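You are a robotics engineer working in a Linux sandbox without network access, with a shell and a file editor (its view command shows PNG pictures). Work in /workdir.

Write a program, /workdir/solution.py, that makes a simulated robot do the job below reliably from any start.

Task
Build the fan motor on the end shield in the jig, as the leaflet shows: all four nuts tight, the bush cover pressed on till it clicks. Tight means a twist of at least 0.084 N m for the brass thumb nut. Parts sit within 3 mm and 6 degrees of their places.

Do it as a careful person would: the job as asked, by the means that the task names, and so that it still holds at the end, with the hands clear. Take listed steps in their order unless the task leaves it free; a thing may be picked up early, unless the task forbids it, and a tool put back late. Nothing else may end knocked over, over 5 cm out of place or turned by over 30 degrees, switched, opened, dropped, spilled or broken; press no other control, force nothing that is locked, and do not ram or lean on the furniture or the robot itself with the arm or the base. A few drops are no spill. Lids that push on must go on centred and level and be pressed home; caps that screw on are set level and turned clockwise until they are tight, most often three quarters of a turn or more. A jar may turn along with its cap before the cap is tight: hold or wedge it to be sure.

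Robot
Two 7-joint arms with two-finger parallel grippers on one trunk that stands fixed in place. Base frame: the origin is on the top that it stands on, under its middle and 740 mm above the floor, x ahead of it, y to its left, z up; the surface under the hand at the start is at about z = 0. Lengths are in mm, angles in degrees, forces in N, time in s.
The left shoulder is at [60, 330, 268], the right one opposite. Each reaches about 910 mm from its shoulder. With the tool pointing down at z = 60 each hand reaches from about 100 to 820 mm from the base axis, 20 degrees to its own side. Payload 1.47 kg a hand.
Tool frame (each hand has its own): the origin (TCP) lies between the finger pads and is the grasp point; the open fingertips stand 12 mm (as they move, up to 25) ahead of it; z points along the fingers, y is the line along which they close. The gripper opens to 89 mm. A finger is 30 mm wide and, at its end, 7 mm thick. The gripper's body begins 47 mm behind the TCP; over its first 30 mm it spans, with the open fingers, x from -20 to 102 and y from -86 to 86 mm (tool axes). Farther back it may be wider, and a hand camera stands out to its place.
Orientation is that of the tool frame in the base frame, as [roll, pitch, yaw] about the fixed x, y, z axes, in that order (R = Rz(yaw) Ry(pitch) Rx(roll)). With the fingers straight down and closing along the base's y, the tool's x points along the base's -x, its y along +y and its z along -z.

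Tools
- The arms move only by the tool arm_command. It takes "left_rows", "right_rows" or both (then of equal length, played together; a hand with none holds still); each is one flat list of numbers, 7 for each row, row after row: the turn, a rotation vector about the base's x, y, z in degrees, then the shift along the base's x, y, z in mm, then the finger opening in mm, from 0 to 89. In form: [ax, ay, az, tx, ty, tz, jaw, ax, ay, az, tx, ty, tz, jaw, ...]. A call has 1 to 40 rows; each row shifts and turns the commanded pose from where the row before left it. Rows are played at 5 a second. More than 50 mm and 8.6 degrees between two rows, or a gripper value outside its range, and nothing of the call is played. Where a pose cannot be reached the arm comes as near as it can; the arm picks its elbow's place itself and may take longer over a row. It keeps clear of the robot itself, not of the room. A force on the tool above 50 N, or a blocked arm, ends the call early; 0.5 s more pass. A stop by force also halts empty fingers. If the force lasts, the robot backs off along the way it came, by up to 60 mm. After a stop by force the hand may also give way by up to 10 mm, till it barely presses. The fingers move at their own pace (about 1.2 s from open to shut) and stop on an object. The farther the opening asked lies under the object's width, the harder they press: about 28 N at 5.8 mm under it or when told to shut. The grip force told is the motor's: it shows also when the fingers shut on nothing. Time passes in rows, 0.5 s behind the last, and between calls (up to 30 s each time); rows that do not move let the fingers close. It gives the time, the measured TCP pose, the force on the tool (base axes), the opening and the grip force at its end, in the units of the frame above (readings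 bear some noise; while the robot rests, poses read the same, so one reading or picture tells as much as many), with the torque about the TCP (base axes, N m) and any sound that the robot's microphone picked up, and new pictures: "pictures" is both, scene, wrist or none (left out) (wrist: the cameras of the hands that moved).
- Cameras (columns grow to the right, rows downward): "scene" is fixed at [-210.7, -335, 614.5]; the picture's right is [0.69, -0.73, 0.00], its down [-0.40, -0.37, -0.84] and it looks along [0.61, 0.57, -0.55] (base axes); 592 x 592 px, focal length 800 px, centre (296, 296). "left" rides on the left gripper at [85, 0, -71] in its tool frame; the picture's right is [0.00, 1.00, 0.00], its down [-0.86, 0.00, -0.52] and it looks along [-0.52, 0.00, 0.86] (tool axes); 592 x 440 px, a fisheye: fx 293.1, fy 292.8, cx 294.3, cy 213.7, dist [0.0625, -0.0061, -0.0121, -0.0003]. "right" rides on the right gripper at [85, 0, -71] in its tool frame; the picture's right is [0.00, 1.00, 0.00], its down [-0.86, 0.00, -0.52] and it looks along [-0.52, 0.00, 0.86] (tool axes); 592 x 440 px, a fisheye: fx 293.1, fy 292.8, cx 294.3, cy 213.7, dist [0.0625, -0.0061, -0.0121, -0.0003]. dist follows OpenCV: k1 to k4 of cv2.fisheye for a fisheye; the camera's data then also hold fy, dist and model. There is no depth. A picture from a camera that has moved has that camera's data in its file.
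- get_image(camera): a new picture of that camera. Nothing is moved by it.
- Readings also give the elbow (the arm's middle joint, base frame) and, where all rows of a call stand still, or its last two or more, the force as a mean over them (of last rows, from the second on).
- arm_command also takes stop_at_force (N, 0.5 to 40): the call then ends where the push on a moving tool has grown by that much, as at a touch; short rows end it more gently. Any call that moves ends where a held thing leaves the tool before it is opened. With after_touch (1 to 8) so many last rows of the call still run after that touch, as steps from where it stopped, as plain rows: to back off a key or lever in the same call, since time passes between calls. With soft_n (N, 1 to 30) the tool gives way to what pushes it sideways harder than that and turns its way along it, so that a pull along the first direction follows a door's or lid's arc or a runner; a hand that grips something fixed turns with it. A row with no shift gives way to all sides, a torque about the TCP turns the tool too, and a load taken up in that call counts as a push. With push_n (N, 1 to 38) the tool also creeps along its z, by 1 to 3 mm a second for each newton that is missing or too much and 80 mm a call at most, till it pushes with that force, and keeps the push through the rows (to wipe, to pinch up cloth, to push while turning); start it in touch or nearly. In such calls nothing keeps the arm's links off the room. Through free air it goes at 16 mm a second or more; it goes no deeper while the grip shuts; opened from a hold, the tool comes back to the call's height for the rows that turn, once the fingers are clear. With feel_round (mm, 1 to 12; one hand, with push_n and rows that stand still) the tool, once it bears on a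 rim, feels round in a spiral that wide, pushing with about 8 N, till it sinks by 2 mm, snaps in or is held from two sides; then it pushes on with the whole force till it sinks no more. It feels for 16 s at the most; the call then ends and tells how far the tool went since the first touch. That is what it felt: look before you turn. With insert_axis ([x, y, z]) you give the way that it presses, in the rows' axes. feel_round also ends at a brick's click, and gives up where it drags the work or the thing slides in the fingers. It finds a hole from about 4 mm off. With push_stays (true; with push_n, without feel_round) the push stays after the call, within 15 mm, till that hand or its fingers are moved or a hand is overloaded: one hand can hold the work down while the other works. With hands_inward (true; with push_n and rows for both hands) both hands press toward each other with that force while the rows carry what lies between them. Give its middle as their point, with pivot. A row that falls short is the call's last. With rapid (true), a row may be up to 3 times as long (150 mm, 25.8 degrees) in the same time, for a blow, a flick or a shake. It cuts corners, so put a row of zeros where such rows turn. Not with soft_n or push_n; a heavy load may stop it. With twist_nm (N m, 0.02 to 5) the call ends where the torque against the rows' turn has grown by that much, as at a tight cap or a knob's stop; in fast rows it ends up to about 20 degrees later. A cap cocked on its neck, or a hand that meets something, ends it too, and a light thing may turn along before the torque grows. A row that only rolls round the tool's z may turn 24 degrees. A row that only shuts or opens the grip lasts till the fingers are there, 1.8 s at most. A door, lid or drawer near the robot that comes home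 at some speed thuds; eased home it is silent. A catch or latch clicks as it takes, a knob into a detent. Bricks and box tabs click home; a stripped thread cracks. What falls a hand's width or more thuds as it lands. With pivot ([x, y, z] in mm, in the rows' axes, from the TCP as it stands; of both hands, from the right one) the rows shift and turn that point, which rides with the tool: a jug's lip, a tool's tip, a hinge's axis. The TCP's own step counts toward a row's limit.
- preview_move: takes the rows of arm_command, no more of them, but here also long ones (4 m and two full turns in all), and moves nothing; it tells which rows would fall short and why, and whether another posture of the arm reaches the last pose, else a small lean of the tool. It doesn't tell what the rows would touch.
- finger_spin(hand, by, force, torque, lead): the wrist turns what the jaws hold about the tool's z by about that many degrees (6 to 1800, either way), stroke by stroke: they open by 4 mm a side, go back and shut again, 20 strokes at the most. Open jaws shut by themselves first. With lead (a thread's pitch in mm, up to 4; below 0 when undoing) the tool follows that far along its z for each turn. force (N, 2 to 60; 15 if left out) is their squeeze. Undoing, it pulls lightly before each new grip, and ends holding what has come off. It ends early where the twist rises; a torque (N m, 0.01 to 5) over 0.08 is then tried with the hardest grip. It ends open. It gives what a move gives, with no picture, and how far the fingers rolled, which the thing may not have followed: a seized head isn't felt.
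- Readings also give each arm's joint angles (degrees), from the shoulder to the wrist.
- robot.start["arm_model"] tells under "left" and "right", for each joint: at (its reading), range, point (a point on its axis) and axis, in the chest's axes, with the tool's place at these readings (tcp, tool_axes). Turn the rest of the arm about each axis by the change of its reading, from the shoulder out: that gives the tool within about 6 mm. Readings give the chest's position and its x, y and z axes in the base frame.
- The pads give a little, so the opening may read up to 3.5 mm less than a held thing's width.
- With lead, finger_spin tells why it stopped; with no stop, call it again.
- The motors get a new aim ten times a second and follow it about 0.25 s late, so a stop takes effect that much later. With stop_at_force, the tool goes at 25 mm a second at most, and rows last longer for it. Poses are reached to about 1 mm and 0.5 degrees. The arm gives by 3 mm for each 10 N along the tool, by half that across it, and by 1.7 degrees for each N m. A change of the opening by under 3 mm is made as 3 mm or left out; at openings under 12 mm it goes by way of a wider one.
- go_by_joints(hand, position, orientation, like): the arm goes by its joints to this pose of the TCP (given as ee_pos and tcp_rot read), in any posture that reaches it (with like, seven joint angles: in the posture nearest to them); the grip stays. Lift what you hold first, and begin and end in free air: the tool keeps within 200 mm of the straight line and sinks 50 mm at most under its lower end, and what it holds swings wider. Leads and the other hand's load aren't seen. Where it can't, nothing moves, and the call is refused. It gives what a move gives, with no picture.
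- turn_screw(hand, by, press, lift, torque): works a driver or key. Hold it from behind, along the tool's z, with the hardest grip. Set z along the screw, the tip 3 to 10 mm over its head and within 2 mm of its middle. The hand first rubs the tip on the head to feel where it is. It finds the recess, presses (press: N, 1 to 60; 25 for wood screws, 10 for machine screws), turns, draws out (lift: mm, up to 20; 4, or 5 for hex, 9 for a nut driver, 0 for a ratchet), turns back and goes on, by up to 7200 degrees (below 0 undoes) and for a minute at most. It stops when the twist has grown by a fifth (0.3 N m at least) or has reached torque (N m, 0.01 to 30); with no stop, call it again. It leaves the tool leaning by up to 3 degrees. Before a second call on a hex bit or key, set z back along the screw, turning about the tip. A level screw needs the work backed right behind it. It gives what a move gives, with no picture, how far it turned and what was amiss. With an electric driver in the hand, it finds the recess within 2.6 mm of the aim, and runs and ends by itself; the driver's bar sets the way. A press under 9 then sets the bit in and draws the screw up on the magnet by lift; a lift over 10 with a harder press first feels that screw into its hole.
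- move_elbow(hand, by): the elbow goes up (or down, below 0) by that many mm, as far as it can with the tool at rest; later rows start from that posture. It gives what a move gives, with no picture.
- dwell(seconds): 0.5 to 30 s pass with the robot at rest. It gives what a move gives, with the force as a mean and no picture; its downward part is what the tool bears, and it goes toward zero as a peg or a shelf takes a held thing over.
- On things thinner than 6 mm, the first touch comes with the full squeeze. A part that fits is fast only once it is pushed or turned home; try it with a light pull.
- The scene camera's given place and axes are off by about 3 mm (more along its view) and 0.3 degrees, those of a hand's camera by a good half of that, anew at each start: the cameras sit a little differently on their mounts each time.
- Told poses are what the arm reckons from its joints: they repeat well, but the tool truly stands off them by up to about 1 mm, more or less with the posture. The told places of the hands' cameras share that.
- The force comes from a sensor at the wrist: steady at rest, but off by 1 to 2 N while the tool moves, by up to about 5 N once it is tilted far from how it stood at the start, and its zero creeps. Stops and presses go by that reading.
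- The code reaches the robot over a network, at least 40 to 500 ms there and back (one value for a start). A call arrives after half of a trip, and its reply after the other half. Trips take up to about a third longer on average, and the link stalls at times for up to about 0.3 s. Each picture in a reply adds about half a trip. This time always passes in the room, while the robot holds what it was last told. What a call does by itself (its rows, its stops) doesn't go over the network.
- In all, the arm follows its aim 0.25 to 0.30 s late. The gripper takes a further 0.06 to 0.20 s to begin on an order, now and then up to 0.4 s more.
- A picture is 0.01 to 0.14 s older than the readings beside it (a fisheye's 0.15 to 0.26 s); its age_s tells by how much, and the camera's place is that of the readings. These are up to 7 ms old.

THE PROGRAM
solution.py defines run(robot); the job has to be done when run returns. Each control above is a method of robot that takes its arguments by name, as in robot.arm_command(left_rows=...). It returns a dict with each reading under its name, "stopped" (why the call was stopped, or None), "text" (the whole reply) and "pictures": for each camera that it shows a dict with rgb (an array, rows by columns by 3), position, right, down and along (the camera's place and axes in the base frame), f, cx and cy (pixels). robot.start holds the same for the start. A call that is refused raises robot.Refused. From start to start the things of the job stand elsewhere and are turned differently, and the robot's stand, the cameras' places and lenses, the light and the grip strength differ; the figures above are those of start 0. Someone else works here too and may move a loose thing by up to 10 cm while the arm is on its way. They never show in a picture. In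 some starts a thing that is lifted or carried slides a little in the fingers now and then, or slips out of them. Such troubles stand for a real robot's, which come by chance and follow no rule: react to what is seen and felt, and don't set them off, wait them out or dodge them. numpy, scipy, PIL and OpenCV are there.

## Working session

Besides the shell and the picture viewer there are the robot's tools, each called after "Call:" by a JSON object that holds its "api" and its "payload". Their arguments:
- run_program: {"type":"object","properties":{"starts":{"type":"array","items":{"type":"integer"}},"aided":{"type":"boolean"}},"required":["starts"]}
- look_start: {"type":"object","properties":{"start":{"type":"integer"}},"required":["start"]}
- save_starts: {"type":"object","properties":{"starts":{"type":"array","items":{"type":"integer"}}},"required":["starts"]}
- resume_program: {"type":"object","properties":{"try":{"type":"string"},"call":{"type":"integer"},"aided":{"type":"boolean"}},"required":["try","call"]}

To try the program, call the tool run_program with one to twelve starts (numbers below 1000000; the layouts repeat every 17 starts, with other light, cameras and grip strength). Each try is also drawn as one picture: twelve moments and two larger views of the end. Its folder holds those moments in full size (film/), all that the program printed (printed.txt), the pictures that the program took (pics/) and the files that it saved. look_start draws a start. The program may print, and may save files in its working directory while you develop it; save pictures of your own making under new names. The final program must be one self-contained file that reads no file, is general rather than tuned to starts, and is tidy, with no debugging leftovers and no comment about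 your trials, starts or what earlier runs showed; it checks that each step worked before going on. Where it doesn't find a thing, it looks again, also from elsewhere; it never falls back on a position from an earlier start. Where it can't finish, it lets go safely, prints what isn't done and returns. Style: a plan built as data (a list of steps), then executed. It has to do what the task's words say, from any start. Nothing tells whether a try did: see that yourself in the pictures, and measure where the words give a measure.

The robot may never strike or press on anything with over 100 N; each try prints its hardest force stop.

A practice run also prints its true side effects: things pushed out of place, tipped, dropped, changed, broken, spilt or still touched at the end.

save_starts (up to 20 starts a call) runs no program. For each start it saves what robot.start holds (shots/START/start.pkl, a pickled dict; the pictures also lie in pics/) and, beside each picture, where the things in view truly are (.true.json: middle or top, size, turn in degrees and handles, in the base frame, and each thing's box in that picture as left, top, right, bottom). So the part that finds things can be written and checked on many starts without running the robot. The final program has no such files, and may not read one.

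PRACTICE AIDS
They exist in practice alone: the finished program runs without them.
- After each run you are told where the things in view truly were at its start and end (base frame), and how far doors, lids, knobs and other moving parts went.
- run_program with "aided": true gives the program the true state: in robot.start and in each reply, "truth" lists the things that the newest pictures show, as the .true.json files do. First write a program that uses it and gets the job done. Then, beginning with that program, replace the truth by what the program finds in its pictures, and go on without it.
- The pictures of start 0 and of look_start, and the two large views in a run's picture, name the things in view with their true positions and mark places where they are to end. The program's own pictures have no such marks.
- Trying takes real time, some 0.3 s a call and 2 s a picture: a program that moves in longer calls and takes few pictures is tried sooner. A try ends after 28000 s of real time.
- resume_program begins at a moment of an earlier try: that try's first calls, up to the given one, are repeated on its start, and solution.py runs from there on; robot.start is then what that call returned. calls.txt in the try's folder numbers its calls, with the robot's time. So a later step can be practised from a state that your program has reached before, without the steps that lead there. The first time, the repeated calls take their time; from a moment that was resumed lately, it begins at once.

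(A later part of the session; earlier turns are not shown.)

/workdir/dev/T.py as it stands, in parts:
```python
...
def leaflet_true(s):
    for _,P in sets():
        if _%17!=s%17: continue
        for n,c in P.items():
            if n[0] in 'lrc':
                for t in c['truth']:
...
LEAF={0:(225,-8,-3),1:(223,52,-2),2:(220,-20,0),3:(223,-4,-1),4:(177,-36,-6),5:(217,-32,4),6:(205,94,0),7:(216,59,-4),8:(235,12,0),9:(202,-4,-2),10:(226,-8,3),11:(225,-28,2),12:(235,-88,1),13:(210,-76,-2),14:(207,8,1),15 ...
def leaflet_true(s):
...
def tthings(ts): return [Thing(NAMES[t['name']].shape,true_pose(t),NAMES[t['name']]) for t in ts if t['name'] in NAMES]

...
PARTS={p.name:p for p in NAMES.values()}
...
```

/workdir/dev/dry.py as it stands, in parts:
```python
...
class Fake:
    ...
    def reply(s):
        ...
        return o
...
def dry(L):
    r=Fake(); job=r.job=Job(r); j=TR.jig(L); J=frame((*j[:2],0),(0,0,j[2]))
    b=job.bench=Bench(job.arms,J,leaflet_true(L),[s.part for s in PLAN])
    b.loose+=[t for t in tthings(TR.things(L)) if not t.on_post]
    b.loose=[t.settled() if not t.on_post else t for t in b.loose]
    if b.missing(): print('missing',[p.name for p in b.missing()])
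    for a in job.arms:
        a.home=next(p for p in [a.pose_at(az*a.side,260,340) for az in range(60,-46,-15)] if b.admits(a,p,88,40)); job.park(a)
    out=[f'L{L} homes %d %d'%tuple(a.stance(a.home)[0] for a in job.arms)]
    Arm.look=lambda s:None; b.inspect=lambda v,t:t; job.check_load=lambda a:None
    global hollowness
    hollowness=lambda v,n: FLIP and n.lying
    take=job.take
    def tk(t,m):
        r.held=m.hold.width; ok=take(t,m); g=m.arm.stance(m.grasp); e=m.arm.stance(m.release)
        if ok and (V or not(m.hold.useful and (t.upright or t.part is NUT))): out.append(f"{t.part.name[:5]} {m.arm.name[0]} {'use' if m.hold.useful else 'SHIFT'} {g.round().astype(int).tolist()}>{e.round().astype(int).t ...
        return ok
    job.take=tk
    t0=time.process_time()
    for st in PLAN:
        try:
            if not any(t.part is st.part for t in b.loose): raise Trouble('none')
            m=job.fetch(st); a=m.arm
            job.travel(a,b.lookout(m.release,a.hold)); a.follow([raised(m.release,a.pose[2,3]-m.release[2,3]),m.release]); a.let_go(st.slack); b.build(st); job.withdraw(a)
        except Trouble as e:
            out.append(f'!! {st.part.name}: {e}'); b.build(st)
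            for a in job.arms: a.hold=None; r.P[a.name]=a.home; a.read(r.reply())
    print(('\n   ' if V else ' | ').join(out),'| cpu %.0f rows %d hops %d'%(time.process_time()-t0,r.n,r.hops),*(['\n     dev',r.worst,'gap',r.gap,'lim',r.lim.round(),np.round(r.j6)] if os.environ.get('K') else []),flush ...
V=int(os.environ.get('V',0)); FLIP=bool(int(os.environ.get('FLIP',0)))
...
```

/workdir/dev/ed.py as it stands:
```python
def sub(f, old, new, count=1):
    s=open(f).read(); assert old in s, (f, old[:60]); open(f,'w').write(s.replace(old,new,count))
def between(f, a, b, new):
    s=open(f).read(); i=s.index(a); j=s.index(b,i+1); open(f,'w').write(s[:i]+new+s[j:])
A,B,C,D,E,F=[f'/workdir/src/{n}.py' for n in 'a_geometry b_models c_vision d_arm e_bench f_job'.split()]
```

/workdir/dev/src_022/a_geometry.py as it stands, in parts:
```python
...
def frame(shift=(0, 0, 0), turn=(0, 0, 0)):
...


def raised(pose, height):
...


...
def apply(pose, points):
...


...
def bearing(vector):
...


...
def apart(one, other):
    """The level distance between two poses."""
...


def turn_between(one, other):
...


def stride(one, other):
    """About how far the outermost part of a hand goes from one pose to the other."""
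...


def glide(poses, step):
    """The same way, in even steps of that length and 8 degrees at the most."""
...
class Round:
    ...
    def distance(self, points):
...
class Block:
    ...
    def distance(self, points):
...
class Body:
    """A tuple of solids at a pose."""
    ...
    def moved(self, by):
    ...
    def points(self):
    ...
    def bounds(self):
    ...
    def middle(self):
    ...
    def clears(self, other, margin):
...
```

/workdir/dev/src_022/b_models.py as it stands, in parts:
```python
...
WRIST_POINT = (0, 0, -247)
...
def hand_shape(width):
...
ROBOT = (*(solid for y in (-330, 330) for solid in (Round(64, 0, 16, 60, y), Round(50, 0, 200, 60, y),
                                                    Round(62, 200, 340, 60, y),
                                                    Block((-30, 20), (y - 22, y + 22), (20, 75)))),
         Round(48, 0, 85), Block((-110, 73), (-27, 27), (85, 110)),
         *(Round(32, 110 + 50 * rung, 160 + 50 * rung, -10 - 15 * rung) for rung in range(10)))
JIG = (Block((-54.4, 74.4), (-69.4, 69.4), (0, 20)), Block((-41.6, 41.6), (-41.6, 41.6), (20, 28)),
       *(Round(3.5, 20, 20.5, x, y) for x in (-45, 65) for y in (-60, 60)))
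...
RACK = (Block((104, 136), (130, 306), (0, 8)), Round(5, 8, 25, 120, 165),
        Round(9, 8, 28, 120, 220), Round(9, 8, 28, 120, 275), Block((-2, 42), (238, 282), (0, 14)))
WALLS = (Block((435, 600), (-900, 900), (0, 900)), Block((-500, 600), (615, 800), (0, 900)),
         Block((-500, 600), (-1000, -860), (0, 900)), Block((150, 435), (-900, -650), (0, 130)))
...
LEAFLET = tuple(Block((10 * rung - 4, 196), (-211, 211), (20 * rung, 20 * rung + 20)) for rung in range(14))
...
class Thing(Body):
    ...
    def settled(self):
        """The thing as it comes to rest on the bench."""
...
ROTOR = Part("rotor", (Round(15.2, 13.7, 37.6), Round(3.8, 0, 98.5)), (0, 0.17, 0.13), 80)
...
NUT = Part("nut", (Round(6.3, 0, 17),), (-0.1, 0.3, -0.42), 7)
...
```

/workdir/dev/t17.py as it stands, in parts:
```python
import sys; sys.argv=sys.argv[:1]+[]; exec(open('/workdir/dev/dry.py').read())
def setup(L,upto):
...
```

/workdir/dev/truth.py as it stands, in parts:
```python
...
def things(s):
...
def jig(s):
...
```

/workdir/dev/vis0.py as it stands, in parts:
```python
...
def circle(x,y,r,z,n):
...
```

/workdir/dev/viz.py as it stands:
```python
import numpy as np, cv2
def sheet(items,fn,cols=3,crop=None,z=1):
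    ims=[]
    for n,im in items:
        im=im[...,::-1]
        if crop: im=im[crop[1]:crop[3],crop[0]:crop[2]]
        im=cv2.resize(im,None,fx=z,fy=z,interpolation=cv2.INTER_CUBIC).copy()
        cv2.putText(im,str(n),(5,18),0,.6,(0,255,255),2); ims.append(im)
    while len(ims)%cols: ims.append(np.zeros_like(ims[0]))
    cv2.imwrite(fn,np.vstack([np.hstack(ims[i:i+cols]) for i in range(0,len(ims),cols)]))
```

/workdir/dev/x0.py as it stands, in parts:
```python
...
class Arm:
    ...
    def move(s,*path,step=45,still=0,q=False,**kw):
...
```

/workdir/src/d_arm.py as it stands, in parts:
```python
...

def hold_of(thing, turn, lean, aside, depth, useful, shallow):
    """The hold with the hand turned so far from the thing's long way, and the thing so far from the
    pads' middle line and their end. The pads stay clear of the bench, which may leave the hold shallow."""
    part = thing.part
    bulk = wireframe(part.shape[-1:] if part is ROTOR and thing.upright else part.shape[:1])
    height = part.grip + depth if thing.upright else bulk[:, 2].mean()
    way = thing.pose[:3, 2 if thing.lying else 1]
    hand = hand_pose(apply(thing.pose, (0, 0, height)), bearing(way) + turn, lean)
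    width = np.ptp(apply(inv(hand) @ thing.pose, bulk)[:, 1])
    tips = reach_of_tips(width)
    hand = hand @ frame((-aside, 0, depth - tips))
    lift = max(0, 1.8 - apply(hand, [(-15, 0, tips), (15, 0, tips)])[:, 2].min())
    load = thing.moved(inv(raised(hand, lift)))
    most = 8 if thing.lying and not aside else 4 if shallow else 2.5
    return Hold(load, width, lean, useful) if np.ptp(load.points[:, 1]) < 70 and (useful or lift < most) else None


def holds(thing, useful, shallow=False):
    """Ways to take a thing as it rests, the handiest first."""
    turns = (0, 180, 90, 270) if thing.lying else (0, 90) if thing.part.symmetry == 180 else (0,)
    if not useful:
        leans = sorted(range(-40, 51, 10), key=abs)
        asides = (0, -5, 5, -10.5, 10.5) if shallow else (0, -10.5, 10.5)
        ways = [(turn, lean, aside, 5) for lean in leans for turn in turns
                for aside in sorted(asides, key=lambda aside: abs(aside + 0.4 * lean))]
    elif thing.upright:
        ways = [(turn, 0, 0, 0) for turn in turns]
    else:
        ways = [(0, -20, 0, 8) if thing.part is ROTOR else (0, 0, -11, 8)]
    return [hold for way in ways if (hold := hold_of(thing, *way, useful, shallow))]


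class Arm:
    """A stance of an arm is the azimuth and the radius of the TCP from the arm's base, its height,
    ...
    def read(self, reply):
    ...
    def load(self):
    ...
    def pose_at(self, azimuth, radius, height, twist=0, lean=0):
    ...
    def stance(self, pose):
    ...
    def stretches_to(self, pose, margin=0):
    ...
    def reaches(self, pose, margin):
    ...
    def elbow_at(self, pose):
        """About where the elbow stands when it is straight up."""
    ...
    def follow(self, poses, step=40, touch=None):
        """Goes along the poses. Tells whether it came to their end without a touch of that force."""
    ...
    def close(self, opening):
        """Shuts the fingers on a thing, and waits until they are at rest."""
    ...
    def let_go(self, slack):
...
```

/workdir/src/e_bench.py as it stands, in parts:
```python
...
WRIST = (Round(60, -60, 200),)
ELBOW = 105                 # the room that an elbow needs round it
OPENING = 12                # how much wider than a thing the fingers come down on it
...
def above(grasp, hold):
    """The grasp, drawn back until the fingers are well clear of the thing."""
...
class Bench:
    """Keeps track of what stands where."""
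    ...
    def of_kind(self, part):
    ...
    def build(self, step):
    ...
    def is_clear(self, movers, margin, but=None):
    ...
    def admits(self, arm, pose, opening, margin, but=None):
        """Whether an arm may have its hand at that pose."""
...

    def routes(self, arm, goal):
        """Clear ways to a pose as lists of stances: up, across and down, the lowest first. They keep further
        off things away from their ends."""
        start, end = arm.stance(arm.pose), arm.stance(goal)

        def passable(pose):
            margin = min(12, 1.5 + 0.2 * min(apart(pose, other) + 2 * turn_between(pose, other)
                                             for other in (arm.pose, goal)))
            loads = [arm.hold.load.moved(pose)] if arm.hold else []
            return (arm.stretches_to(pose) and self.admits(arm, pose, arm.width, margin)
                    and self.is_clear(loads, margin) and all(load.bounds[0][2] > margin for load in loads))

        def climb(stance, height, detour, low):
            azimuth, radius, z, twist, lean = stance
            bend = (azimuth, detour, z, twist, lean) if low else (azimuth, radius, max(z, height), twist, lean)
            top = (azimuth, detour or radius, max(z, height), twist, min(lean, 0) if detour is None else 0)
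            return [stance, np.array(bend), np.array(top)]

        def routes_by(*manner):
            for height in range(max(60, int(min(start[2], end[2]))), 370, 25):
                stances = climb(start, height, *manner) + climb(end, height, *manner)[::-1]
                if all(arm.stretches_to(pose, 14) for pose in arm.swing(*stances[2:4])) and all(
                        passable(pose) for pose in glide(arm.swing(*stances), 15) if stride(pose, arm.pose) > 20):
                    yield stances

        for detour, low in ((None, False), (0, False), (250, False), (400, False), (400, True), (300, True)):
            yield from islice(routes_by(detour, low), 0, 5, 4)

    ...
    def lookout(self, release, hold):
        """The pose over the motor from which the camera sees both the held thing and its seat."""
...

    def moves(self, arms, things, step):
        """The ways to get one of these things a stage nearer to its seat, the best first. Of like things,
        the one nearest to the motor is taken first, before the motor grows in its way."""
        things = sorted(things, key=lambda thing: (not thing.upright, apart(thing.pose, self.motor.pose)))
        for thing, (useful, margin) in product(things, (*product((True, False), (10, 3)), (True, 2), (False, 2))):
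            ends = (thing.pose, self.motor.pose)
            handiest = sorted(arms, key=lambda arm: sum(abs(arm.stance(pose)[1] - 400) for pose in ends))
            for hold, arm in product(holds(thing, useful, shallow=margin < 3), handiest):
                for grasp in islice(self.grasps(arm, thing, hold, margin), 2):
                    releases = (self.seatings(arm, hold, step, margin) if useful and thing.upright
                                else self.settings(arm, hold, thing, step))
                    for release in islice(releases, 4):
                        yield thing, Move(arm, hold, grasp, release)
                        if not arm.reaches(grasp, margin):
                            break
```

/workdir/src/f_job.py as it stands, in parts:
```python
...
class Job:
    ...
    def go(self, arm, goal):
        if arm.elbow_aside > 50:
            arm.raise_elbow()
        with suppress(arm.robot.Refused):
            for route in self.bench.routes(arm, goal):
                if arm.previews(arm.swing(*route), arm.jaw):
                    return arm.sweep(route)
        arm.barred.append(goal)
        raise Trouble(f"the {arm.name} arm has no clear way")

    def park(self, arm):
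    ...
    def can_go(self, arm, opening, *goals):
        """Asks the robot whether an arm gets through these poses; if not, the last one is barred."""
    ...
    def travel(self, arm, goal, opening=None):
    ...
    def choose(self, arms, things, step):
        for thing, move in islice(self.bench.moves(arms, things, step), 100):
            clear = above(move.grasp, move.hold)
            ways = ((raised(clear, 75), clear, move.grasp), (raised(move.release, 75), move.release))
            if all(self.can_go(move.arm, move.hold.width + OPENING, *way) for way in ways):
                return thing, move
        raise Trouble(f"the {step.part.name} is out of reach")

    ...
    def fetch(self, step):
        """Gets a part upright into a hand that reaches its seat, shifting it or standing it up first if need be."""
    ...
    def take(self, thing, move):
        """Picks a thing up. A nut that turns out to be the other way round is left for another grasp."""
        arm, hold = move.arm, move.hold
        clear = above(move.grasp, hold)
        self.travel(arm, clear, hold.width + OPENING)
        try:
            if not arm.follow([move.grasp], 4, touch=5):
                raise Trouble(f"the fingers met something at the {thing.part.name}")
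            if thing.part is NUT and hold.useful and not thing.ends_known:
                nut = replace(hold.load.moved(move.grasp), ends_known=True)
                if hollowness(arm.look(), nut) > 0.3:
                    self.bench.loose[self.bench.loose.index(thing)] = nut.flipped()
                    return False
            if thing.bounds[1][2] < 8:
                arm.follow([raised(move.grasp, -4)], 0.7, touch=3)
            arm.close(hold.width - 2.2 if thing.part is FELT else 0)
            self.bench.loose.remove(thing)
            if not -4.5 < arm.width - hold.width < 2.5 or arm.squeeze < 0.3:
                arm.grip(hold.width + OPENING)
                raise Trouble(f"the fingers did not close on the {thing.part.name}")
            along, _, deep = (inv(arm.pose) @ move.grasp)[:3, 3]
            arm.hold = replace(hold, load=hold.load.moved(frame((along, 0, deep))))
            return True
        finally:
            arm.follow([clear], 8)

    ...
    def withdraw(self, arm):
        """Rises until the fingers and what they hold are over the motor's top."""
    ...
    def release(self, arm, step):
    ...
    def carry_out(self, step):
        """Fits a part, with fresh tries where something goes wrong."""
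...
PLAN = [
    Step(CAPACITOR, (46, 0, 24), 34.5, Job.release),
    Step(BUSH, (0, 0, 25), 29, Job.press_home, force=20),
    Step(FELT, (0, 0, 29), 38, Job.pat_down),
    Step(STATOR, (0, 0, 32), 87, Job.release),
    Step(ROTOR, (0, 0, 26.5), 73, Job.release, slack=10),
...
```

```bash
cd /workdir/dev; export OMP_NUM_THREADS=1; cat truth.py | head -40; cat > t36.py <<'E'
exec(open('/workdir/dev/T.py').read())
im=np.full((700,1500,3),255,np.uint8); R=[]
def pj(p): return (int(350-p[1]*.6),int(350-p[0]*.8))
def pb(p): return (int(1130-p[1]*.6),int(560-p[0]*.8))
for L in range(17):
    j=TR.jig(L); J=frame((*j[:2],0),(0,0,j[2])); T=[t.settled() for t in tthings(TR.things(L)) if not t.on_post]
    lf=Body(LEAFLET,leaflet_true(L)); rob=Body(ROBOT,np.eye(4))
    for t in T:
        q=apply(inv(J),t.middle); c=(0,0,255) if j[2] else (0,0,0)
        cv2.circle(im,pj(q),3,c,-1); cv2.circle(im,pb(t.middle),3,c,-1)
        R.append((L,t.part.name,*q[:2],*t.middle[:2],min(o.distance(t.points).min() for o in T if o is not t),Body(JIG,J).distance(t.points).min(),Body(RACK,J).distance(t.points).min(),lf.distance(t.points).min(),rob.distance(t.points).min(),min(norm(o.middle[:2]-t.middle[:2]) for o in T if o is not t)))
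    for b in ((60,330,0),(60,-330,0),(0,0,0)): cv2.circle(im,pj(apply(inv(J),b)),8,(255,0,0),1); cv2.circle(im,pb(b),int(64*.7),(255,0,0),1)
    cv2.circle(im,pb(J[:3,3]),8,(0,160,0),1)
    if L==0:
        for p in Body(JIG+RACK,np.eye(4)).points: cv2.circle(im,pj(p),1,(0,160,0),-1)
    for p in apply(inv(J),lf.points[lf.points[:,2]<1]): cv2.circle(im,pj(p),0,(150,150,150),-1)
cv2.imwrite('/tmp/a.png',im)
A=np.array([r[2:] for r in R]); 
for n,c in zip('jx jy bx by gap_other gap_jig gap_rack gap_leaf gap_robot centre_dist'.split(),A.T): print(n,np.sort(c)[:8].round(),np.median(c).round(),np.sort(c)[-5:].round())
for n in PARTS:
    B=np.array([r[2:4] for r in R if r[1]==n]); 
    if len(B): print(n,B.mean(0).round(),B.min(0).round(),B.max(0).round())
print([ (L,TR.jig(L)) for L in range(17)])
E
python3 t36.py
```

```text
import json,glob,numpy as np
def things(s):
    T={}
    for f in glob.glob(f'/workdir/shots/{s%17}/pics/*.true.json'):
        for t in json.load(open(f))['things']: T[(t['name'],tuple(t['centre']))]=t
    return list(T.values())
def jig(s):
    w=[t for t in things(s) if 'washer' in t['name']][0]; a=np.radians(w['yaw']+90); c,sn=np.cos(a),np.sin(a)
    return np.array([w['centre'][0]-120*c+165*sn,w['centre'][1]-120*sn-165*c,w['yaw']+90])
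if __name__=='__main__':
    for s in range(17):
        j=jig(s); print(s,j.round(),'dL %d dR %d'%(np.hypot(j[0]-60,j[1]-330),np.hypot(j[0]-60,j[1]+330)),len(things(s)),end=' | ')
        for t in things(s):
            p=t['centre']; dl,dr=np.hypot(p[0]-60,p[1]-330),np.hypot(p[0]-60,p[1]+330)
            if not(215<dl<700 or 215<dr<700) or min(dl,dr)<130 or (t['tilt'] and 'nut' not in t['name']): print(t['name'].split()[-1],p[:2],int(dl),int(dr),t['tilt'],end='; ')
        print()
jx [-237. -222. -217. -204. -196. -193. -183. -183.] 31.0 [212. 217. 223. 237. 253.]
jy [-386. -380. -375. -369. -367. -350. -348. -343.] -58.0 [371. 372. 378. 381. 390.]
bx [-37.  -4.  28.  58.  62.  67.  75.  83.] 289.0 [535. 537. 552. 565. 627.]
by [-361. -334. -322. -303. -278. -253. -246. -236.] 98.0 [498. 502. 530. 536. 611.]
gap_other [ 3.  4. 20. 21. 22. 22. 23. 23.] 56.0 [184. 192. 197. 197. 218.]
gap_jig [11. 13. 15. 18. 19. 20. 20. 20.] 89.0 [302. 304. 307. 313. 320.]
gap_rack [ 1.  3. 13. 16. 17. 20. 20. 26.] 236.0 [488. 488. 504. 526. 539.]
gap_leaf [19. 23. 27. 29. 32. 32. 35. 35.] 180.0 [393. 395. 404. 421. 430.]
gap_robot [12. 13. 13. 15. 18. 23. 31. 39.] 206.0 [409. 446. 459. 460. 506.]
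centre_dist [41. 41. 43. 43. 44. 44. 46. 46.] 86.0 [217. 219. 229. 240. 264.]
bush [11. 82.] [-237. -190.] [191. 390.]
stator [  2. 162.] [-222. -142.] [253. 378.]
rotor [ -9. 152.] [-204.  -43.] [156. 332.]
spacer [ 66. 150.] [-196. -102.] [217. 372.]
front shield [-66. -75.] [-193. -340.] [ 80. 167.]
collar [  72. -161.] [-138. -367.] [223.  37.]
capacitor [  30. -119.] [-176. -304.] [156. 170.]
nut [  32. -125.] [-217. -386.] [237. 163.]
cover [  17. -201.] [-145. -375.] [198.  25.]
[(0, array([300., 264.,   0.])), (1, array([250.,  14.,   0.])), (2, array([300.,  64.,   0.])), (3, array([250., 214.,   0.])), (4, array([328.47, 187.18, -45.  ])), (5, array([328.47, 187.18, -45.  ])), (6, array([200.,  64.,   0.])), (7, array([300., 164.,   0.])), (8, array([328.47, 186.18, -45.  ])), (9, array([300.,  64.,   0.])), (10, array([250., 114.,   0.])), (11, array([328.47, 186.18, -45.  ])), (12, array([300.,  64.,   0.])), (13, array([250.,  14.,   0.])), (14, array([328.47, 187.18, -45.  ])), (15, array([250., 314.,   0.])), (16, array([300., 164.,   0.]))]
```

View /tmp/a.png

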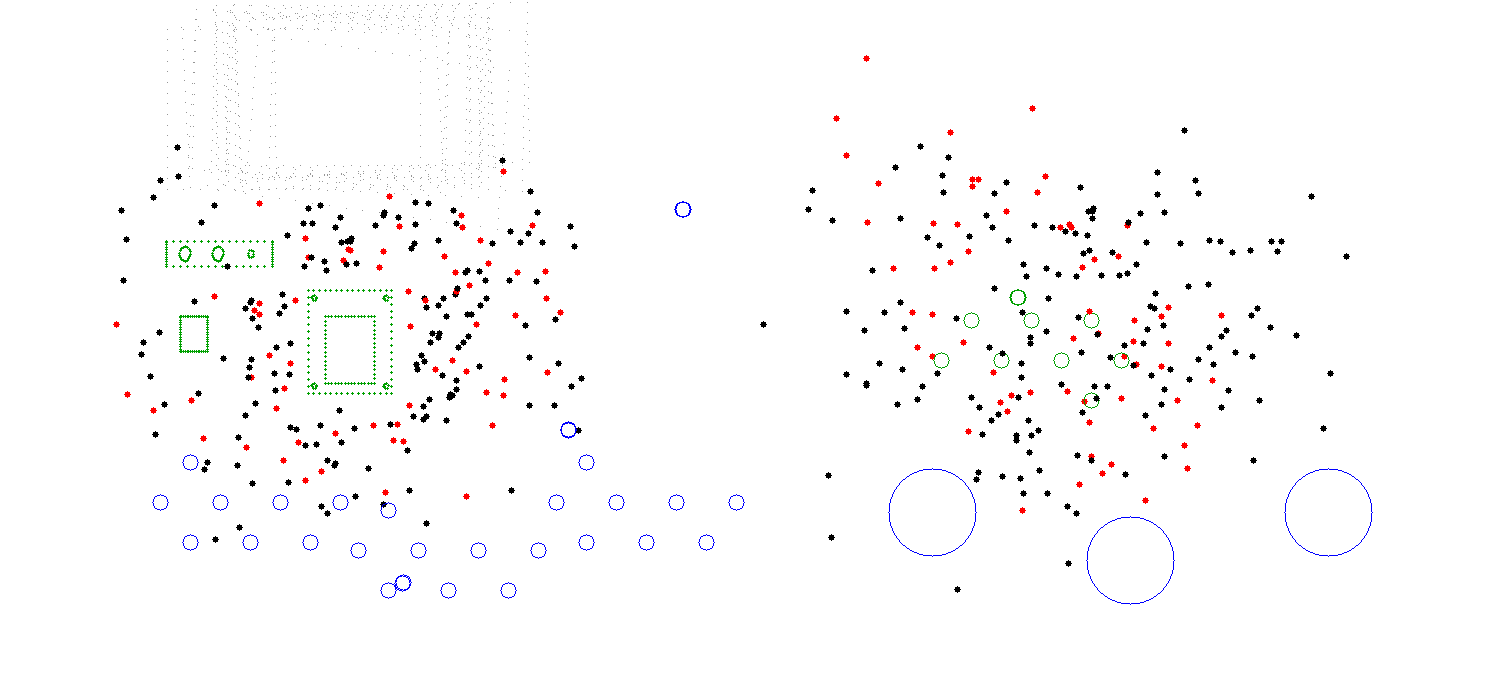

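```bash
cd /workdir/dev; export OMP_NUM_THREADS=1; cat > rnd.py <<'E'
import sys; ARGS=sys.argv[1:]; sys.argv=sys.argv[:1]; exec(open('/workdir/dev/dry.py').read())
def J_of(L): j=TR.jig(L); return frame((*j[:2],0),(0,0,j[2]))
POOL={}
for L in range(17):
    for t in tthings(TR.things(L)):
        if not t.on_post: POOL.setdefault(t.part,[]).append(apply(inv(J_of(L)),t.middle)[:2])
def layout(seed):
    g=np.random.default_rng(seed); J=J_of(g.integers(17)); l=LEAF[g.integers(17)]; leaf=J@frame((*l[:2],0),(0,0,l[2]))
    fixed=[(Body(JIG,J),18),(Body(RACK,J),16),(Body(LEAFLET,leaf),20),(Body(ROBOT,np.eye(4)),12)]; T=[]
    for p in W:
        while True:
            xy=POOL[p][g.integers(len(POOL[p]))]+g.normal(size=2)*25; lie=p is NUT or p is ROTOR and g.random()<.25
            t=Thing(p.shape,frame(turn=(0,0,g.uniform(0,360)))@frame(turn=(0,90*lie,0)),p).settled(); t=t.moved(frame(apply(J,(*xy,0))-t.middle*(1,1,0)))
            d=[norm(t.middle[:2]-b) for b in ((60,330),(60,-330))]
            if t.middle[0]>-40 and min(d)<650 and all(t.clears(b,m) and b.distance(t.middle)>m for b,m in fixed+[(o,20) for o in T]): T.append(t); break
    return J,leaf,T
def make(seed):
    r=Fake(); job=r.job=Job(r); J,leaf,T=layout(seed)
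    b=job.bench=Bench(job.arms,J,leaf,[s.part for s in PLAN]); b.loose+=T
    for a in job.arms:
        a.home=next(p for p in [a.pose_at(az*a.side,260,340) for az in range(60,-46,-15)] if b.admits(a,p,88,40)); job.park(a)
    Arm.look=lambda s:None; b.inspect=lambda v,t:t; job.check_load=lambda a:None
    global hollowness
    g=np.random.default_rng(seed); hollowness=lambda v,n: n.lying and g.random()<.5
    take=job.take; job.takes=[]
    def tk(t,m):
        r.held=m.hold.width; job.takes.append((t,m)); return take(t,m)
    job.take=tk
    def fit(st):
        m=job.fetch(st); a=m.arm
        job.travel(a,b.lookout(m.release,a.hold)); a.follow([raised(m.release,a.pose[2,3]-m.release[2,3]),m.release]); a.let_go(st.slack); b.build(st); job.withdraw(a)
    job.fit=fit
    return r,job,b
def gaps(b,t):
    J=b.motor.pose; G={'robot':Body(ROBOT,np.eye(4)),'motor':b.motor,'rack':Body(RACK,J),'leaf':Body(LEAFLET,b.room[-1].pose),**{o.part.name+str(i):o for i,o in enumerate(b.loose) if o is not t}}
    return {k:int(d) for k,o in G.items() if (d:=o.distance(t.points).min())<70}
def one(seed,stop=False):
    import io,contextlib
    r,job,b=make(seed); t0=time.process_time(); out=[]; 
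    for k,st in enumerate(PLAN):
        buf=io.StringIO()
        try:
            with contextlib.redirect_stdout(buf): job.carry_out(st)
            if buf.getvalue(): out.append(f'({k} {buf.getvalue().count("Trying")}x {buf.getvalue().splitlines()[0][14:]})')
        except (Trouble,Impasse) as e:
            if stop: return r,job,b,st
            ts=b.of_kind(st.part); out.append(f'!! {k} {e}: '+'; '.join(f"{t.middle.round().astype(int).tolist()} jig{apply(inv(b.motor.pose),t.middle)[:2].round().astype(int).tolist()} {gaps(b,t)}" for t in ts)+f' held={[bool(a.hold) for a in job.arms]}'); b.build(st)
            if ts and not any(a.hold for a in job.arms): b.loose.remove(ts[0])
            for a in job.arms: a.hold=None; r.P[a.name]=a.home; a.read(r.reply())
    print(seed,b.motor.pose[:2,3].round().astype(int).tolist(),'takes',len(job.takes),'cpu %.0f'%(time.process_time()-t0),*out,flush=True)
if __name__=='__main__' and ARGS:
    for seed in eval(ARGS[0]): one(seed)
E
(timeout 570 python3 rnd.py 'range(0,200,2)' > /tmp/r0.txt 2>&1 & timeout 570 python3 rnd.py 'range(1,200,2)' > /tmp/r1.txt 2>&1; wait); cat /tmp/r0.txt /tmp/r1.txt | wc -l; cat /tmp/r0.txt /tmp/r1.txt | grep '[!(]\|Error' | cut -c1-330
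```

```text
184
0 [328, 187] takes 30 cpu 12 (8 2x the left arm has no clear way.)
50 [250, 14] takes 23 cpu 7 (12 1x the left arm has no clear way.)
84 [328, 186] takes 22 cpu 11 (0 5x the left arm has no clear way.)
96 [328, 187] takes 23 cpu 9 (11 5x the right arm has no clear way.)
108 [300, 264] takes 25 cpu 7 (8 1x the left arm has no clear way.)
118 [200, 64] takes 24 cpu 20 !! 11 the nut is out of reach: [91, 30, 6] jig[-109, -34] {'robot': 38, 'motor': 45} held=[False, False]
15 [250, 314] takes 20 cpu 9 !! 11 the nut is out of reach: [78, 243, 6] jig[-172, -71] {'robot': 14} held=[False, False]
23 [300, 264] takes 22 cpu 7 !! 11 the nut is out of reach: [138, 371, 6] jig[-162, 107] {'robot': 14} held=[False, False]
45 [250, 314] takes 25 cpu 6 (9 0x . 346.  89.   1.  20.] [-21. -16.   0. 169.  16.   8. -22.])
59 [250, 14] takes 26 cpu 8 (3 2x the left arm has no clear way.)
91 [300, 64] takes 27 cpu 7 (15 0x 6. 431. 235.   0.  50.] [  6. -18.   0. 139.   0.   9.  -0.])
107 [250, 14] takes 23 cpu 13 !! 5 the left arm has no clear way:  held=[True, False]
125 [300, 164] takes 27 cpu 6 (12 0x . 391.  91.   3.  20.] [  0.  -8.   0. 161.   4.   8.  -5.])
133 [328, 186] takes 24 cpu 8 (11 0x 0. 360.  71.   0.  33.] [  53.   -4.    0.  159.  126.   12. -141.])
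141 [200, 64] takes 23 cpu 14 !! 11 the nut is out of reach: [39, 85, 6] jig[-161, 21] {'robot': 36} held=[False, False]
155 [250, 14] takes 28 cpu 9 (3 3x the left arm has no clear way.)
169 [250, 314] takes 23 cpu 8 (8 1x the right arm has no clear way.)
189 [200, 64] takes 27 cpu 17 !! 11 the nut is out of reach: [28, 87, 6] jig[-172, 23] {'robot': 35, 'collar4': 33} held=[False, False]
```

```bash
cd /workdir/dev; export OMP_NUM_THREADS=1; cat > t37.py <<'E'
import sys; S=sys.argv[1:]; sys.argv=sys.argv[:1]; exec(open('/workdir/dev/rnd.py').read())
for seed in map(int,S):
    r,job,b,st=one(seed,True); t=b.of_kind(st.part)[0]; print(seed,t.middle,round(bearing(t.pose[:3,2])),'jig',b.motor.pose[:2,3]); res=[]
    for turn,lean,aside,arm in product(range(0,360,15),range(-60,61,10),(0,-5,5,-10.5,10.5),job.arms):
        h=hold_of(t,turn,lean,aside,5,False,True)
        if not h: continue
        g=t.pose@inv(h.load.pose)
        if not b.admits(arm,g,h.width+OPENING,2,t): continue
        way=glide([g,above(g,h),raised(above(g,h),75)],20)
        if all(b.admits(arm,p,h.width+OPENING,2,t) for p in way):
            k=max([m for m in (-10,-5,0,1,2,3,5,7,10) if all(arm.reaches(p,m) for p in way)],default=-99)
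            res.append((k,arm.name[0],turn,lean,aside,arm.stance(g).round().astype(int).tolist()))
    print(len(res),'clear;',sum(x[0]>=2 for x in res),'reach'); 
    for x in sorted(res,key=lambda x:(-x[0],abs(x[3])))[:6]: print('  ',x)
E
(python3 t37.py 15 23 118 > /tmp/r0.txt 2>&1 & python3 t37.py 141 189 > /tmp/r1.txt 2>&1; wait); cat /tmp/r0.txt /tmp/r1.txt
```

```text
15 [ 77.66 243.15   6.3 ] -110 jig [250. 314.]
38 clear; 16 reach
   (10, 'l', 15, -30, 0, [-80, 98, 31, -15, -30])
   (10, 'l', 30, -30, 0, [-79, 98, 31, -2, -30])
   (10, 'l', 45, -30, 0, [-77, 98, 31, 12, -30])
   (10, 'l', 15, -40, 10.5, [-79, 93, 31, -16, -40])
   (10, 'l', 30, -40, 10.5, [-79, 93, 31, -2, -40])
   (10, 'l', 45, -40, 10.5, [-78, 93, 31, 12, -40])
23 [138.46 371.24   6.3 ] -21 jig [300. 264.]
52 clear; 8 reach
   (10, 'l', 30, -30, 0, [26, 98, 31, -17, -30])
   (10, 'l', 45, -30, 0, [27, 98, 31, -4, -30])
   (10, 'l', 60, -30, 0, [29, 98, 31, 10, -30])
   (10, 'l', 75, -30, 0, [30, 98, 31, 23, -30])
   (10, 'l', 30, -40, 10.5, [27, 93, 31, -18, -40])
   (10, 'l', 45, -40, 10.5, [28, 93, 31, -4, -40])
118 [90.66 30.16  6.3 ] 14 jig [200.  64.]
44 clear; 22 reach
   (10, 'r', 45, -10, 0, [85, 364, 29, -26, -10])
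   (10, 'r', 45, -10, -5, [85, 369, 29, -26, -10])
   (10, 'l', 225, 10, 0, [-84, 299, 29, -38, 10])
   (10, 'l', 225, 10, 5, [-83, 295, 29, -38, 10])
   (10, 'l', 240, 10, 5, [-84, 294, 29, -23, 10])
   (10, 'r', 45, -20, 0, [85, 367, 30, -26, -20])
141 [39.33 84.55  6.3 ] 64 jig [200.  64.]
200 clear; 39 reach
   (10, 'l', 135, 10, 5, [-93, 243, 29, -68, 10])
   (10, 'l', 315, -10, -5, [-93, 243, 29, 112, -10])
   (10, 'l', 135, 20, 0, [-93, 244, 30, -68, 20])
   (10, 'l', 135, 20, -5, [-94, 246, 30, -67, 20])
   (10, 'l', 135, 20, -10.5, [-95, 248, 30, -66, 20])
   (10, 'l', 315, -20, 0, [-93, 244, 30, 112, -20])
189 [28.19 86.82  6.3 ] -28 jig [200.  64.]
222 clear; 44 reach
   (10, 'l', 45, -10, -5, [-96, 242, 29, 113, -10])
   (10, 'l', 225, 10, 5, [-96, 242, 29, -67, 10])
   (10, 'l', 315, 10, -10.5, [-97, 251, 29, 24, 10])
   (10, 'l', 330, 10, 0, [-98, 242, 29, 40, 10])
   (10, 'l', 45, -20, 0, [-96, 242, 30, 113, -20])
   (10, 'l', 45, -20, 5, [-97, 244, 30, 114, -20])
```

```bash
cd /workdir/dev; export OMP_NUM_THREADS=1; cat > t38.py <<'E'
import sys; S=sys.argv[1:]; sys.argv=sys.argv[:1]; exec(open('/workdir/dev/rnd.py').read())
_go=Job.go; cnt=[0]
def go(s,arm,goal):
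    try: return _go(s,arm,goal)
    except Trouble:
        cnt[0]+=1
        if cnt[0]<4:
            b=s.bench; print('  NOWAY',arm.name,arm.stance(arm.pose).round(),'>',arm.stance(goal).round(),'hold',arm.hold and arm.hold.load.part.name,'w',round(arm.width),'at',arm.pose[:3,3].round(),goal[:3,3].round())
            for nm,P in (('start',arm.pose),('end',goal)):
                for up in (20,50,100,150,200):
                    p=raised(P,up); m=min(12,1.5+.2*up); H=Body(hand_shape(round(arm.width)),p); WB=Body(WRIST,frame(apply(p,WRIST_POINT)))
                    hit=[('motor' if o is b.motor else o.part.name if isinstance(o,Thing) else 'room%d'%b.room.index(o))+k for o in (b.motor,*b.loose,*b.room) for k,mv in (('',H),('/wrist',WB),*([('/load',arm.hold.load.moved(p))] if arm.hold else [])) if not mv.clears(o,m) and (k!='/wrist' or WB.pose[2,3]<200)]
                    if hit or not arm.stretches_to(p) or b.walls.distance(arm.elbow_at(p))<ELBOW: print('     ',nm,up,hit[:4],arm.stretches_to(p),arm.stretches_to(p,14),round(b.walls.distance(arm.elbow_at(p))))
        raise
Job.go=go
for seed in map(int,S): cnt[0]=0; one(seed)
print(len(ROBOT),len(RACK),len(WALLS))
E
python3 t38.py 107 84 96 155 59 0 108 169 50 | cut -c1-200
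```

```text
107 [250, 14] takes 23 cpu 13 !! 5 the left arm has no clear way:  held=[True, False]
84 [328, 186] takes 22 cpu 11 (0 5x -119.  170.   89.  -66.  -20.] > [-74. 397.  72.   0. -20.] hold capacitor w 15 at [-23. 182.  89.] [169. -52.  72.])
96 [328, 187] takes 23 cpu 9 (11 5x [ 95. 221.  68.  85.  -0.] > [ 77. 434.  58.  61.  68.] hold nut w 13 at [  41. -110.   68.] [160.  93.  58.])
155 [250, 14] takes 28 cpu 10 (3 3x -59. 369. 140. -31.  -0.] > [-121.  183.   97.   -9.  -10.] hold None w 70 at [250.  14. 140.] [-33. 173.  97.])
59 [250, 14] takes 26 cpu 8 (3 2x -94. 143. 101. -16. -20.] > [-82. 437.  68.  45. -20.] hold stator w 58 at [ 50. 187. 101.] [ 118. -103.   68.])
0 [328, 187] takes 30 cpu 13 (8 2x -28. 304. 170. -17.   0.] > [-75. 307.  68.  16.  -0.] hold None w 58 at [328. 187. 170.] [137.  33.  68.])
108 [300, 264] takes 25 cpu 7 (8 1x  60. 260. 340.  -0.  -0.] > [-23. 159.  67. -40. -10.] hold None w 58 at [190. 555. 340.] [207. 269.  67.])
169 [250, 314] takes 23 cpu 9 (8 1x [-15. 260. 340.  -0.  -0.] > [ 81. 610.  66.  23.  10.] hold None w 58 at [ 311. -397.  340.] [160. 272.  66.])
50 [250, 14] takes 23 cpu 7 (12 1x -124.  131.   69.   -1.  -30.] > [-74. 281.  64.   0. -30.] hold bush w 15 at [-13. 221.  69.] [137.  60.  64.])
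20 5 4
```

```bash
cd /workdir/dev; export OMP_NUM_THREADS=1; python3 - <<'E'
s=open('rnd.py').read()
s=s.replace("def gaps(b,t):","_lg=Arm.let_go\ndef _letgo(s,slack): s.robot.held=0; return _lg(s,slack)\nArm.let_go=_letgo\ndef gaps(b,t):")
s=s.replace("r.held=m.hold.width; job.takes.append((t,m)); return take(t,m)","job.takes.append((t,m)); r.held=0; return take(t,m)")
s=s.replace("    job.take=tk\n","    job.take=tk\n    for a in job.arms:\n        def cl(o,a=a): r.held=job.takes[-1][1].hold.width; Arm.close(a,o)\n        a.close=cl\n")
open('rnd.py','w').write(s)
s=open('t38.py').read().replace("_go=Job.go","import functools; _p=print\ndef say(*a): _p(*a,file=sys.stderr)\n_go=Job.go").replace("print('  NOWAY'","say('  NOWAY'").replace("print('     '","say('     '").replace("cnt[0]<4","cnt[0]<3")
open('t38.py','w').write(s)
E
python3 t38.py 107 84 96 155 59 0 108 169 50 2>&1 | cut -c1-200
```

```text
  NOWAY left [-99. 247.  65.  29.  10.] > [-74. 266.  59.   0.  10.] hold spacer w 15 at [20. 86. 65.] [133.  74.  59.]
      start 100 [] True True 97
      start 150 [] True True 90
      start 200 [] True True 92
      end 150 [] True True 105
      end 200 [] True True 103
  NOWAY left [-99. 247.  65.  29.  10.] > [-72. 270.  59. -47.  10.] hold spacer w 15 at [20. 86. 65.] [144.  73.  59.]
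      start 100 [] True True 97
      start 150 [] True True 90
      start 200 [] True True 92
107 [250, 14] takes 23 cpu 13 !! 5 the left arm has no clear way:  held=[True, False]
  NOWAY left [-119.  170.   89.  -66.  -20.] > [-74. 397.  72.   0. -20.] hold capacitor w 15 at [-23. 182.  89.] [169. -52.  72.]
  NOWAY left [-119.  170.   89.  -66.  -20.] > [-90. 440.  72.  90. -20.] hold capacitor w 15 at [-23. 182.  89.] [  57. -110.   72.]
84 [328, 186] takes 22 cpu 12 (0 5x the left arm has no clear way.)
  NOWAY right [ 95. 221.  68.  85.  -0.] > [ 77. 434.  58.  61.  68.] hold nut w 13 at [  41. -110.   68.] [160.  93.  58.]
      start 150 [] True True 101
      start 200 [] True True 102
  NOWAY right [ 95. 221.  68.  85.  -0.] > [ 70. 299.  57.   0.   0.] hold nut w 13 at [  41. -110.   68.] [162. -49.  57.]
      start 150 [] True True 101
      start 200 [] True True 102
96 [328, 187] takes 23 cpu 10 (11 5x the right arm has no clear way.)
  NOWAY left [-59. 369. 140. -31.  -0.] > [-121.  183.   97.   -9.  -10.] hold None w 70 at [250.  14. 140.] [-33. 173.  97.]
  NOWAY left [-59. 369. 140. -31.  -0.] > [-120.  177.  101.   -9.  -20.] hold None w 70 at [250.  14. 140.] [-30. 177. 101.]
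155 [250, 14] takes 28 cpu 10 (3 3x the left arm has no clear way.)
  NOWAY left [-94. 143. 101. -16. -20.] > [-82. 437.  68.  45. -20.] hold stator w 58 at [ 50. 187. 101.] [ 118. -103.   68.]
      start 100 [] True True 105
      start 150 [] True True 100
      start 200 [] True True 103
  NOWAY left [-94. 143. 101. -16. -20.] > [-83. 440.  68.  91. -20.] hold stator w 58 at [ 50. 187. 101.] [ 117. -106.   68.]
      start 100 [] True True 105
      start 150 [] True True 100
      start 200 [] True True 103
59 [250, 14] takes 26 cpu 8 (3 2x the left arm has no clear way.)
0 [328, 187] takes 29 cpu 8
108 [300, 264] takes 25 cpu 5
169 [250, 314] takes 23 cpu 6
  NOWAY left [-124.  131.   69.   -1.  -30.] > [-74. 281.  64.   0. -30.] hold bush w 15 at [-13. 221.  69.] [137.  60.  64.]
50 [250, 14] takes 23 cpu 8 (12 1x the left arm has no clear way.)
20 5 4
```

```bash
cd /workdir; cat > /tmp/e.py <<'E'
exec(open('/workdir/dev/ed.py').read())
sub(E,'''    def routes(self, arm, goal):
        """Clear ways to a pose as lists of stances: up, across and down, the lowest first. They keep further
        off things away from their ends."""
        start, end = arm.stance(arm.pose), arm.stance(goal)

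        def passable(pose):
            margin = min(12, 1.5 + 0.2 * min(apart(pose, other) + 2 * turn_between(pose, other)
                                             for other in (arm.pose, goal)))
            loads = [arm.hold.load.moved(pose)] if arm.hold else []
            return (arm.stretches_to(pose) and self.admits(arm, pose, arm.width, margin)
                    and self.is_clear(loads, margin) and all(load.bounds[0][2] > margin for load in loads))
''','''    def routes(self, arm, origin, goal, opening, hold, but=None):
        """Clear ways between two poses as lists of stances: up, across and down, the lowest first. They keep
        further off things away from their ends."""
        start, end = arm.stance(origin), arm.stance(goal)

        def passable(pose):
            margin = min(12, 1.5 + 0.2 * min(apart(pose, other) + 2 * turn_between(pose, other)
                                             for other in (origin, goal)))
            loads = [hold.load.moved(pose)] if hold else []
            return (arm.stretches_to(pose) and self.admits(arm, pose, opening, margin, but)
                    and self.is_clear(loads, margin, but) and all(load.bounds[0][2] > margin for load in loads))
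''')
sub(E,"if stride(pose, arm.pose) > 20):","if stride(pose, origin) > 20):")
sub(E,'''    def moves(self, arms, things, step):''','''    def connects(self, thing, move):
        """Whether the arm has a clear way to a thing, and on from there with it."""
        arm, hold = move.arm, move.hold
        clear = above(move.grasp, hold)
        goal = self.lookout(move.release, hold) if hold.useful and thing.upright else raised(move.release, 30)
        return (any(self.routes(arm, arm.pose, clear, hold.width + OPENING, None))
                and any(self.routes(arm, clear, goal, hold.width, hold, thing)))

    def moves(self, arms, things, step):''')
sub(E,"holds(thing, useful, shallow=margin < 3)","holds(thing, useful, cramped=margin < 3)")
sub(F,"for route in self.bench.routes(arm, goal):","for route in self.bench.routes(arm, arm.pose, goal, arm.width, arm.hold):")
sub(F,'''            if all(self.can_go(move.arm, move.hold.width + OPENING, *way) for way in ways):
''','''            opening = move.hold.width + OPENING
            if self.bench.connects(thing, move) and all(self.can_go(move.arm, opening, *way) for way in ways):
''')
sub(F,"islice(self.bench.moves(arms, things, step), 100)","islice(self.bench.moves(arms, things, step), 200)")
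sub(F,'''            if not -4.5 < arm.width - hold.width < 2.5 or arm.squeeze < 0.3:
''','''            least = hold.width - 4.5 if hold.useful else 0.55 * hold.width
            if not least < arm.width < hold.width + 2.5 or arm.squeeze < 0.3:
''')
sub(F,"arm.hold = replace(hold, load=hold.load.moved(frame((along, 0, deep))))","arm.hold = replace(hold, load=hold.load.moved(frame((along, 0, deep))), width=min(hold.width, arm.width + 2))")
sub(D,'''def holds(thing, useful, shallow=False):
    """Ways to take a thing as it rests, the handiest first."""
    turns = (0, 180, 90, 270) if thing.lying else (0, 90) if thing.part.symmetry == 180 else (0,)
    if not useful:
        leans = sorted(range(-40, 51, 10), key=abs)
        asides = (0, -5, 5, -10.5, 10.5) if shallow else (0, -10.5, 10.5)
''','''def holds(thing, useful, cramped=False):
    """Ways to take a thing as it rests, the handiest first. In a cramped spot it may be held less deep,
    and a small one that lies on its side across its corners."""
    turns = (0, 180, 90, 270) if thing.lying else (0, 90) if thing.part.symmetry == 180 else (0,)
    if cramped and thing.lying and thing.part.height < 20:
        turns += (45, 135, 225, 315)
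    if not useful:
        leans = sorted(range(-40, 51, 10), key=abs)
        asides = (0, -5, 5, -10.5, 10.5) if cramped else (0, -10.5, 10.5)
''')
sub(D,"hold_of(thing, *way, useful, shallow))]","hold_of(thing, *way, useful, cramped))]")
sub(D,"def hold_of(thing, turn, lean, aside, depth, useful, shallow):","def hold_of(thing, turn, lean, aside, depth, useful, cramped):")
sub(D,"else 4 if shallow else 2.5","else 4 if cramped else 2.5")
E
python3 /tmp/e.py; awk 'length>120' src/*.py; cd dev; export OMP_NUM_THREADS=1; (python3 rnd.py '[107,84,96,155,59,50]' > /tmp/r0.txt 2>&1 & python3 rnd.py '[15,23,118,141,189]' > /tmp/r1.txt 2>&1; wait); cat /tmp/r0.txt /tmp/r1.txt | cut -c1-250
```

```text
            arm.hold = replace(hold, load=hold.load.moved(frame((along, 0, deep))), width=min(hold.width, arm.width + 2))
107 [250, 14] takes 22 cpu 63 !! 5 the spacer is out of reach: [27, 67, 6] jig[-223, 53] {'robot': 16} held=[False, False]
84 [328, 186] takes 22 cpu 19
96 [328, 187] takes 23 cpu 12
155 [250, 14] takes 28 cpu 37
59 [250, 14] takes 26 cpu 15
50 [250, 14] takes 23 cpu 13
15 [250, 314] takes 25 cpu 9
23 [300, 264] takes 26 cpu 8
118 [200, 64] takes 28 cpu 15
141 [200, 64] takes 27 cpu 15
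189 [200, 64] takes 30 cpu 14
```

```bash
cd /workdir; cat > /tmp/e.py <<'E'
exec(open('/workdir/dev/ed.py').read())
sub(F,'''            along, _, deep = (inv(arm.pose) @ move.grasp)[:3, 3]
            arm.hold = replace(hold, load=hold.load.moved(frame((along, 0, deep))), width=min(hold.width, arm.width + 2))
''','''            load = hold.load.moved(frame((inv(arm.pose) @ move.grasp)[:3, 3] * (1, 0, 1)))
            arm.hold = replace(hold, load=load, width=min(hold.width, arm.width + 2))
''')
s=open('/workdir/dev/rnd.py').read()
s=s.replace("J=J_of(g.integers(17)); l=","J=J_of(g.integers(17))\n    if seed>=1000: J=frame((g.choice([200,250,300,350]),14+50*g.integers(-1,8),0)) if g.random()<.85 else frame((328+g.integers(-1,2)*35,187+g.integers(-2,3)*35,0),(0,0,-45))\n    l=")
open('/workdir/dev/rnd.py','w').write(s)
E
python3 /tmp/e.py; cd dev; export OMP_NUM_THREADS=1; nohup python3 rnd.py 'range(1000,1300,2)' > /tmp/r0.txt 2>&1 & nohup python3 rnd.py 'range(1001,1300,2)' > /tmp/r1.txt 2>&1 & sleep 575; cat /tmp/r0.txt /tmp/r1.txt | wc -l
```

```text
18
```

```bash
pgrep -af rnd.py; cat /tmp/r0.txt /tmp/r1.txt | wc -l; cat /tmp/r0.txt /tmp/r1.txt | grep '[!(]\|Error\|cpu [0-9][0-9][0-9]' | cut -c1-330 | head -40; head -3 /tmp/r0.txt | cut -c1-200
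```

```text
18
1000 [300, 314] takes 24 cpu 8
1002 [250, 364] takes 25 cpu 8
1004 [200, 14] takes 30 cpu 19
```

```bash
cat /tmp/r0.txt /tmp/r1.txt | cut -c1-100; ps -o pid,etime,time -p 11912,11913; pkill -INT -f 'rnd.py range'; sleep 2; pkill -f 'rnd.py range'; tail -n 22 /tmp/r0.txt | grep -A1 'File' | grep -v '^--' | cut -c1-160 | tail -20
```

```text
1000 [300, 314] takes 24 cpu 8
1002 [250, 364] takes 25 cpu 8
1004 [200, 14] takes 30 cpu 19
1006 [250, 264] takes 28 cpu 9
1008 [200, 164] takes 27 cpu 9
1010 [200, -36] takes 24 cpu 9
1012 [250, 14] takes 29 cpu 15
1014 [250, 364] takes 24 cpu 7
1016 [200, -36] takes 31 cpu 27
1018 [300, 364] takes 25 cpu 7
1020 [300, 114] takes 25 cpu 8
1022 [293, 187] takes 24 cpu 12
1024 [250, -36] takes 25 cpu 11
1026 [200, 164] takes 29 cpu 11
1028 [350, 364] takes 23 cpu 7
1001 [300, 164] takes 25 cpu 8
1003 [200, 64] takes 29 cpu 13
1005 [293, 187] takes 28 cpu 16
  PID     ELAPSED     TIME
11912       14:12 00:14:07
11913       14:12 00:14:08
```

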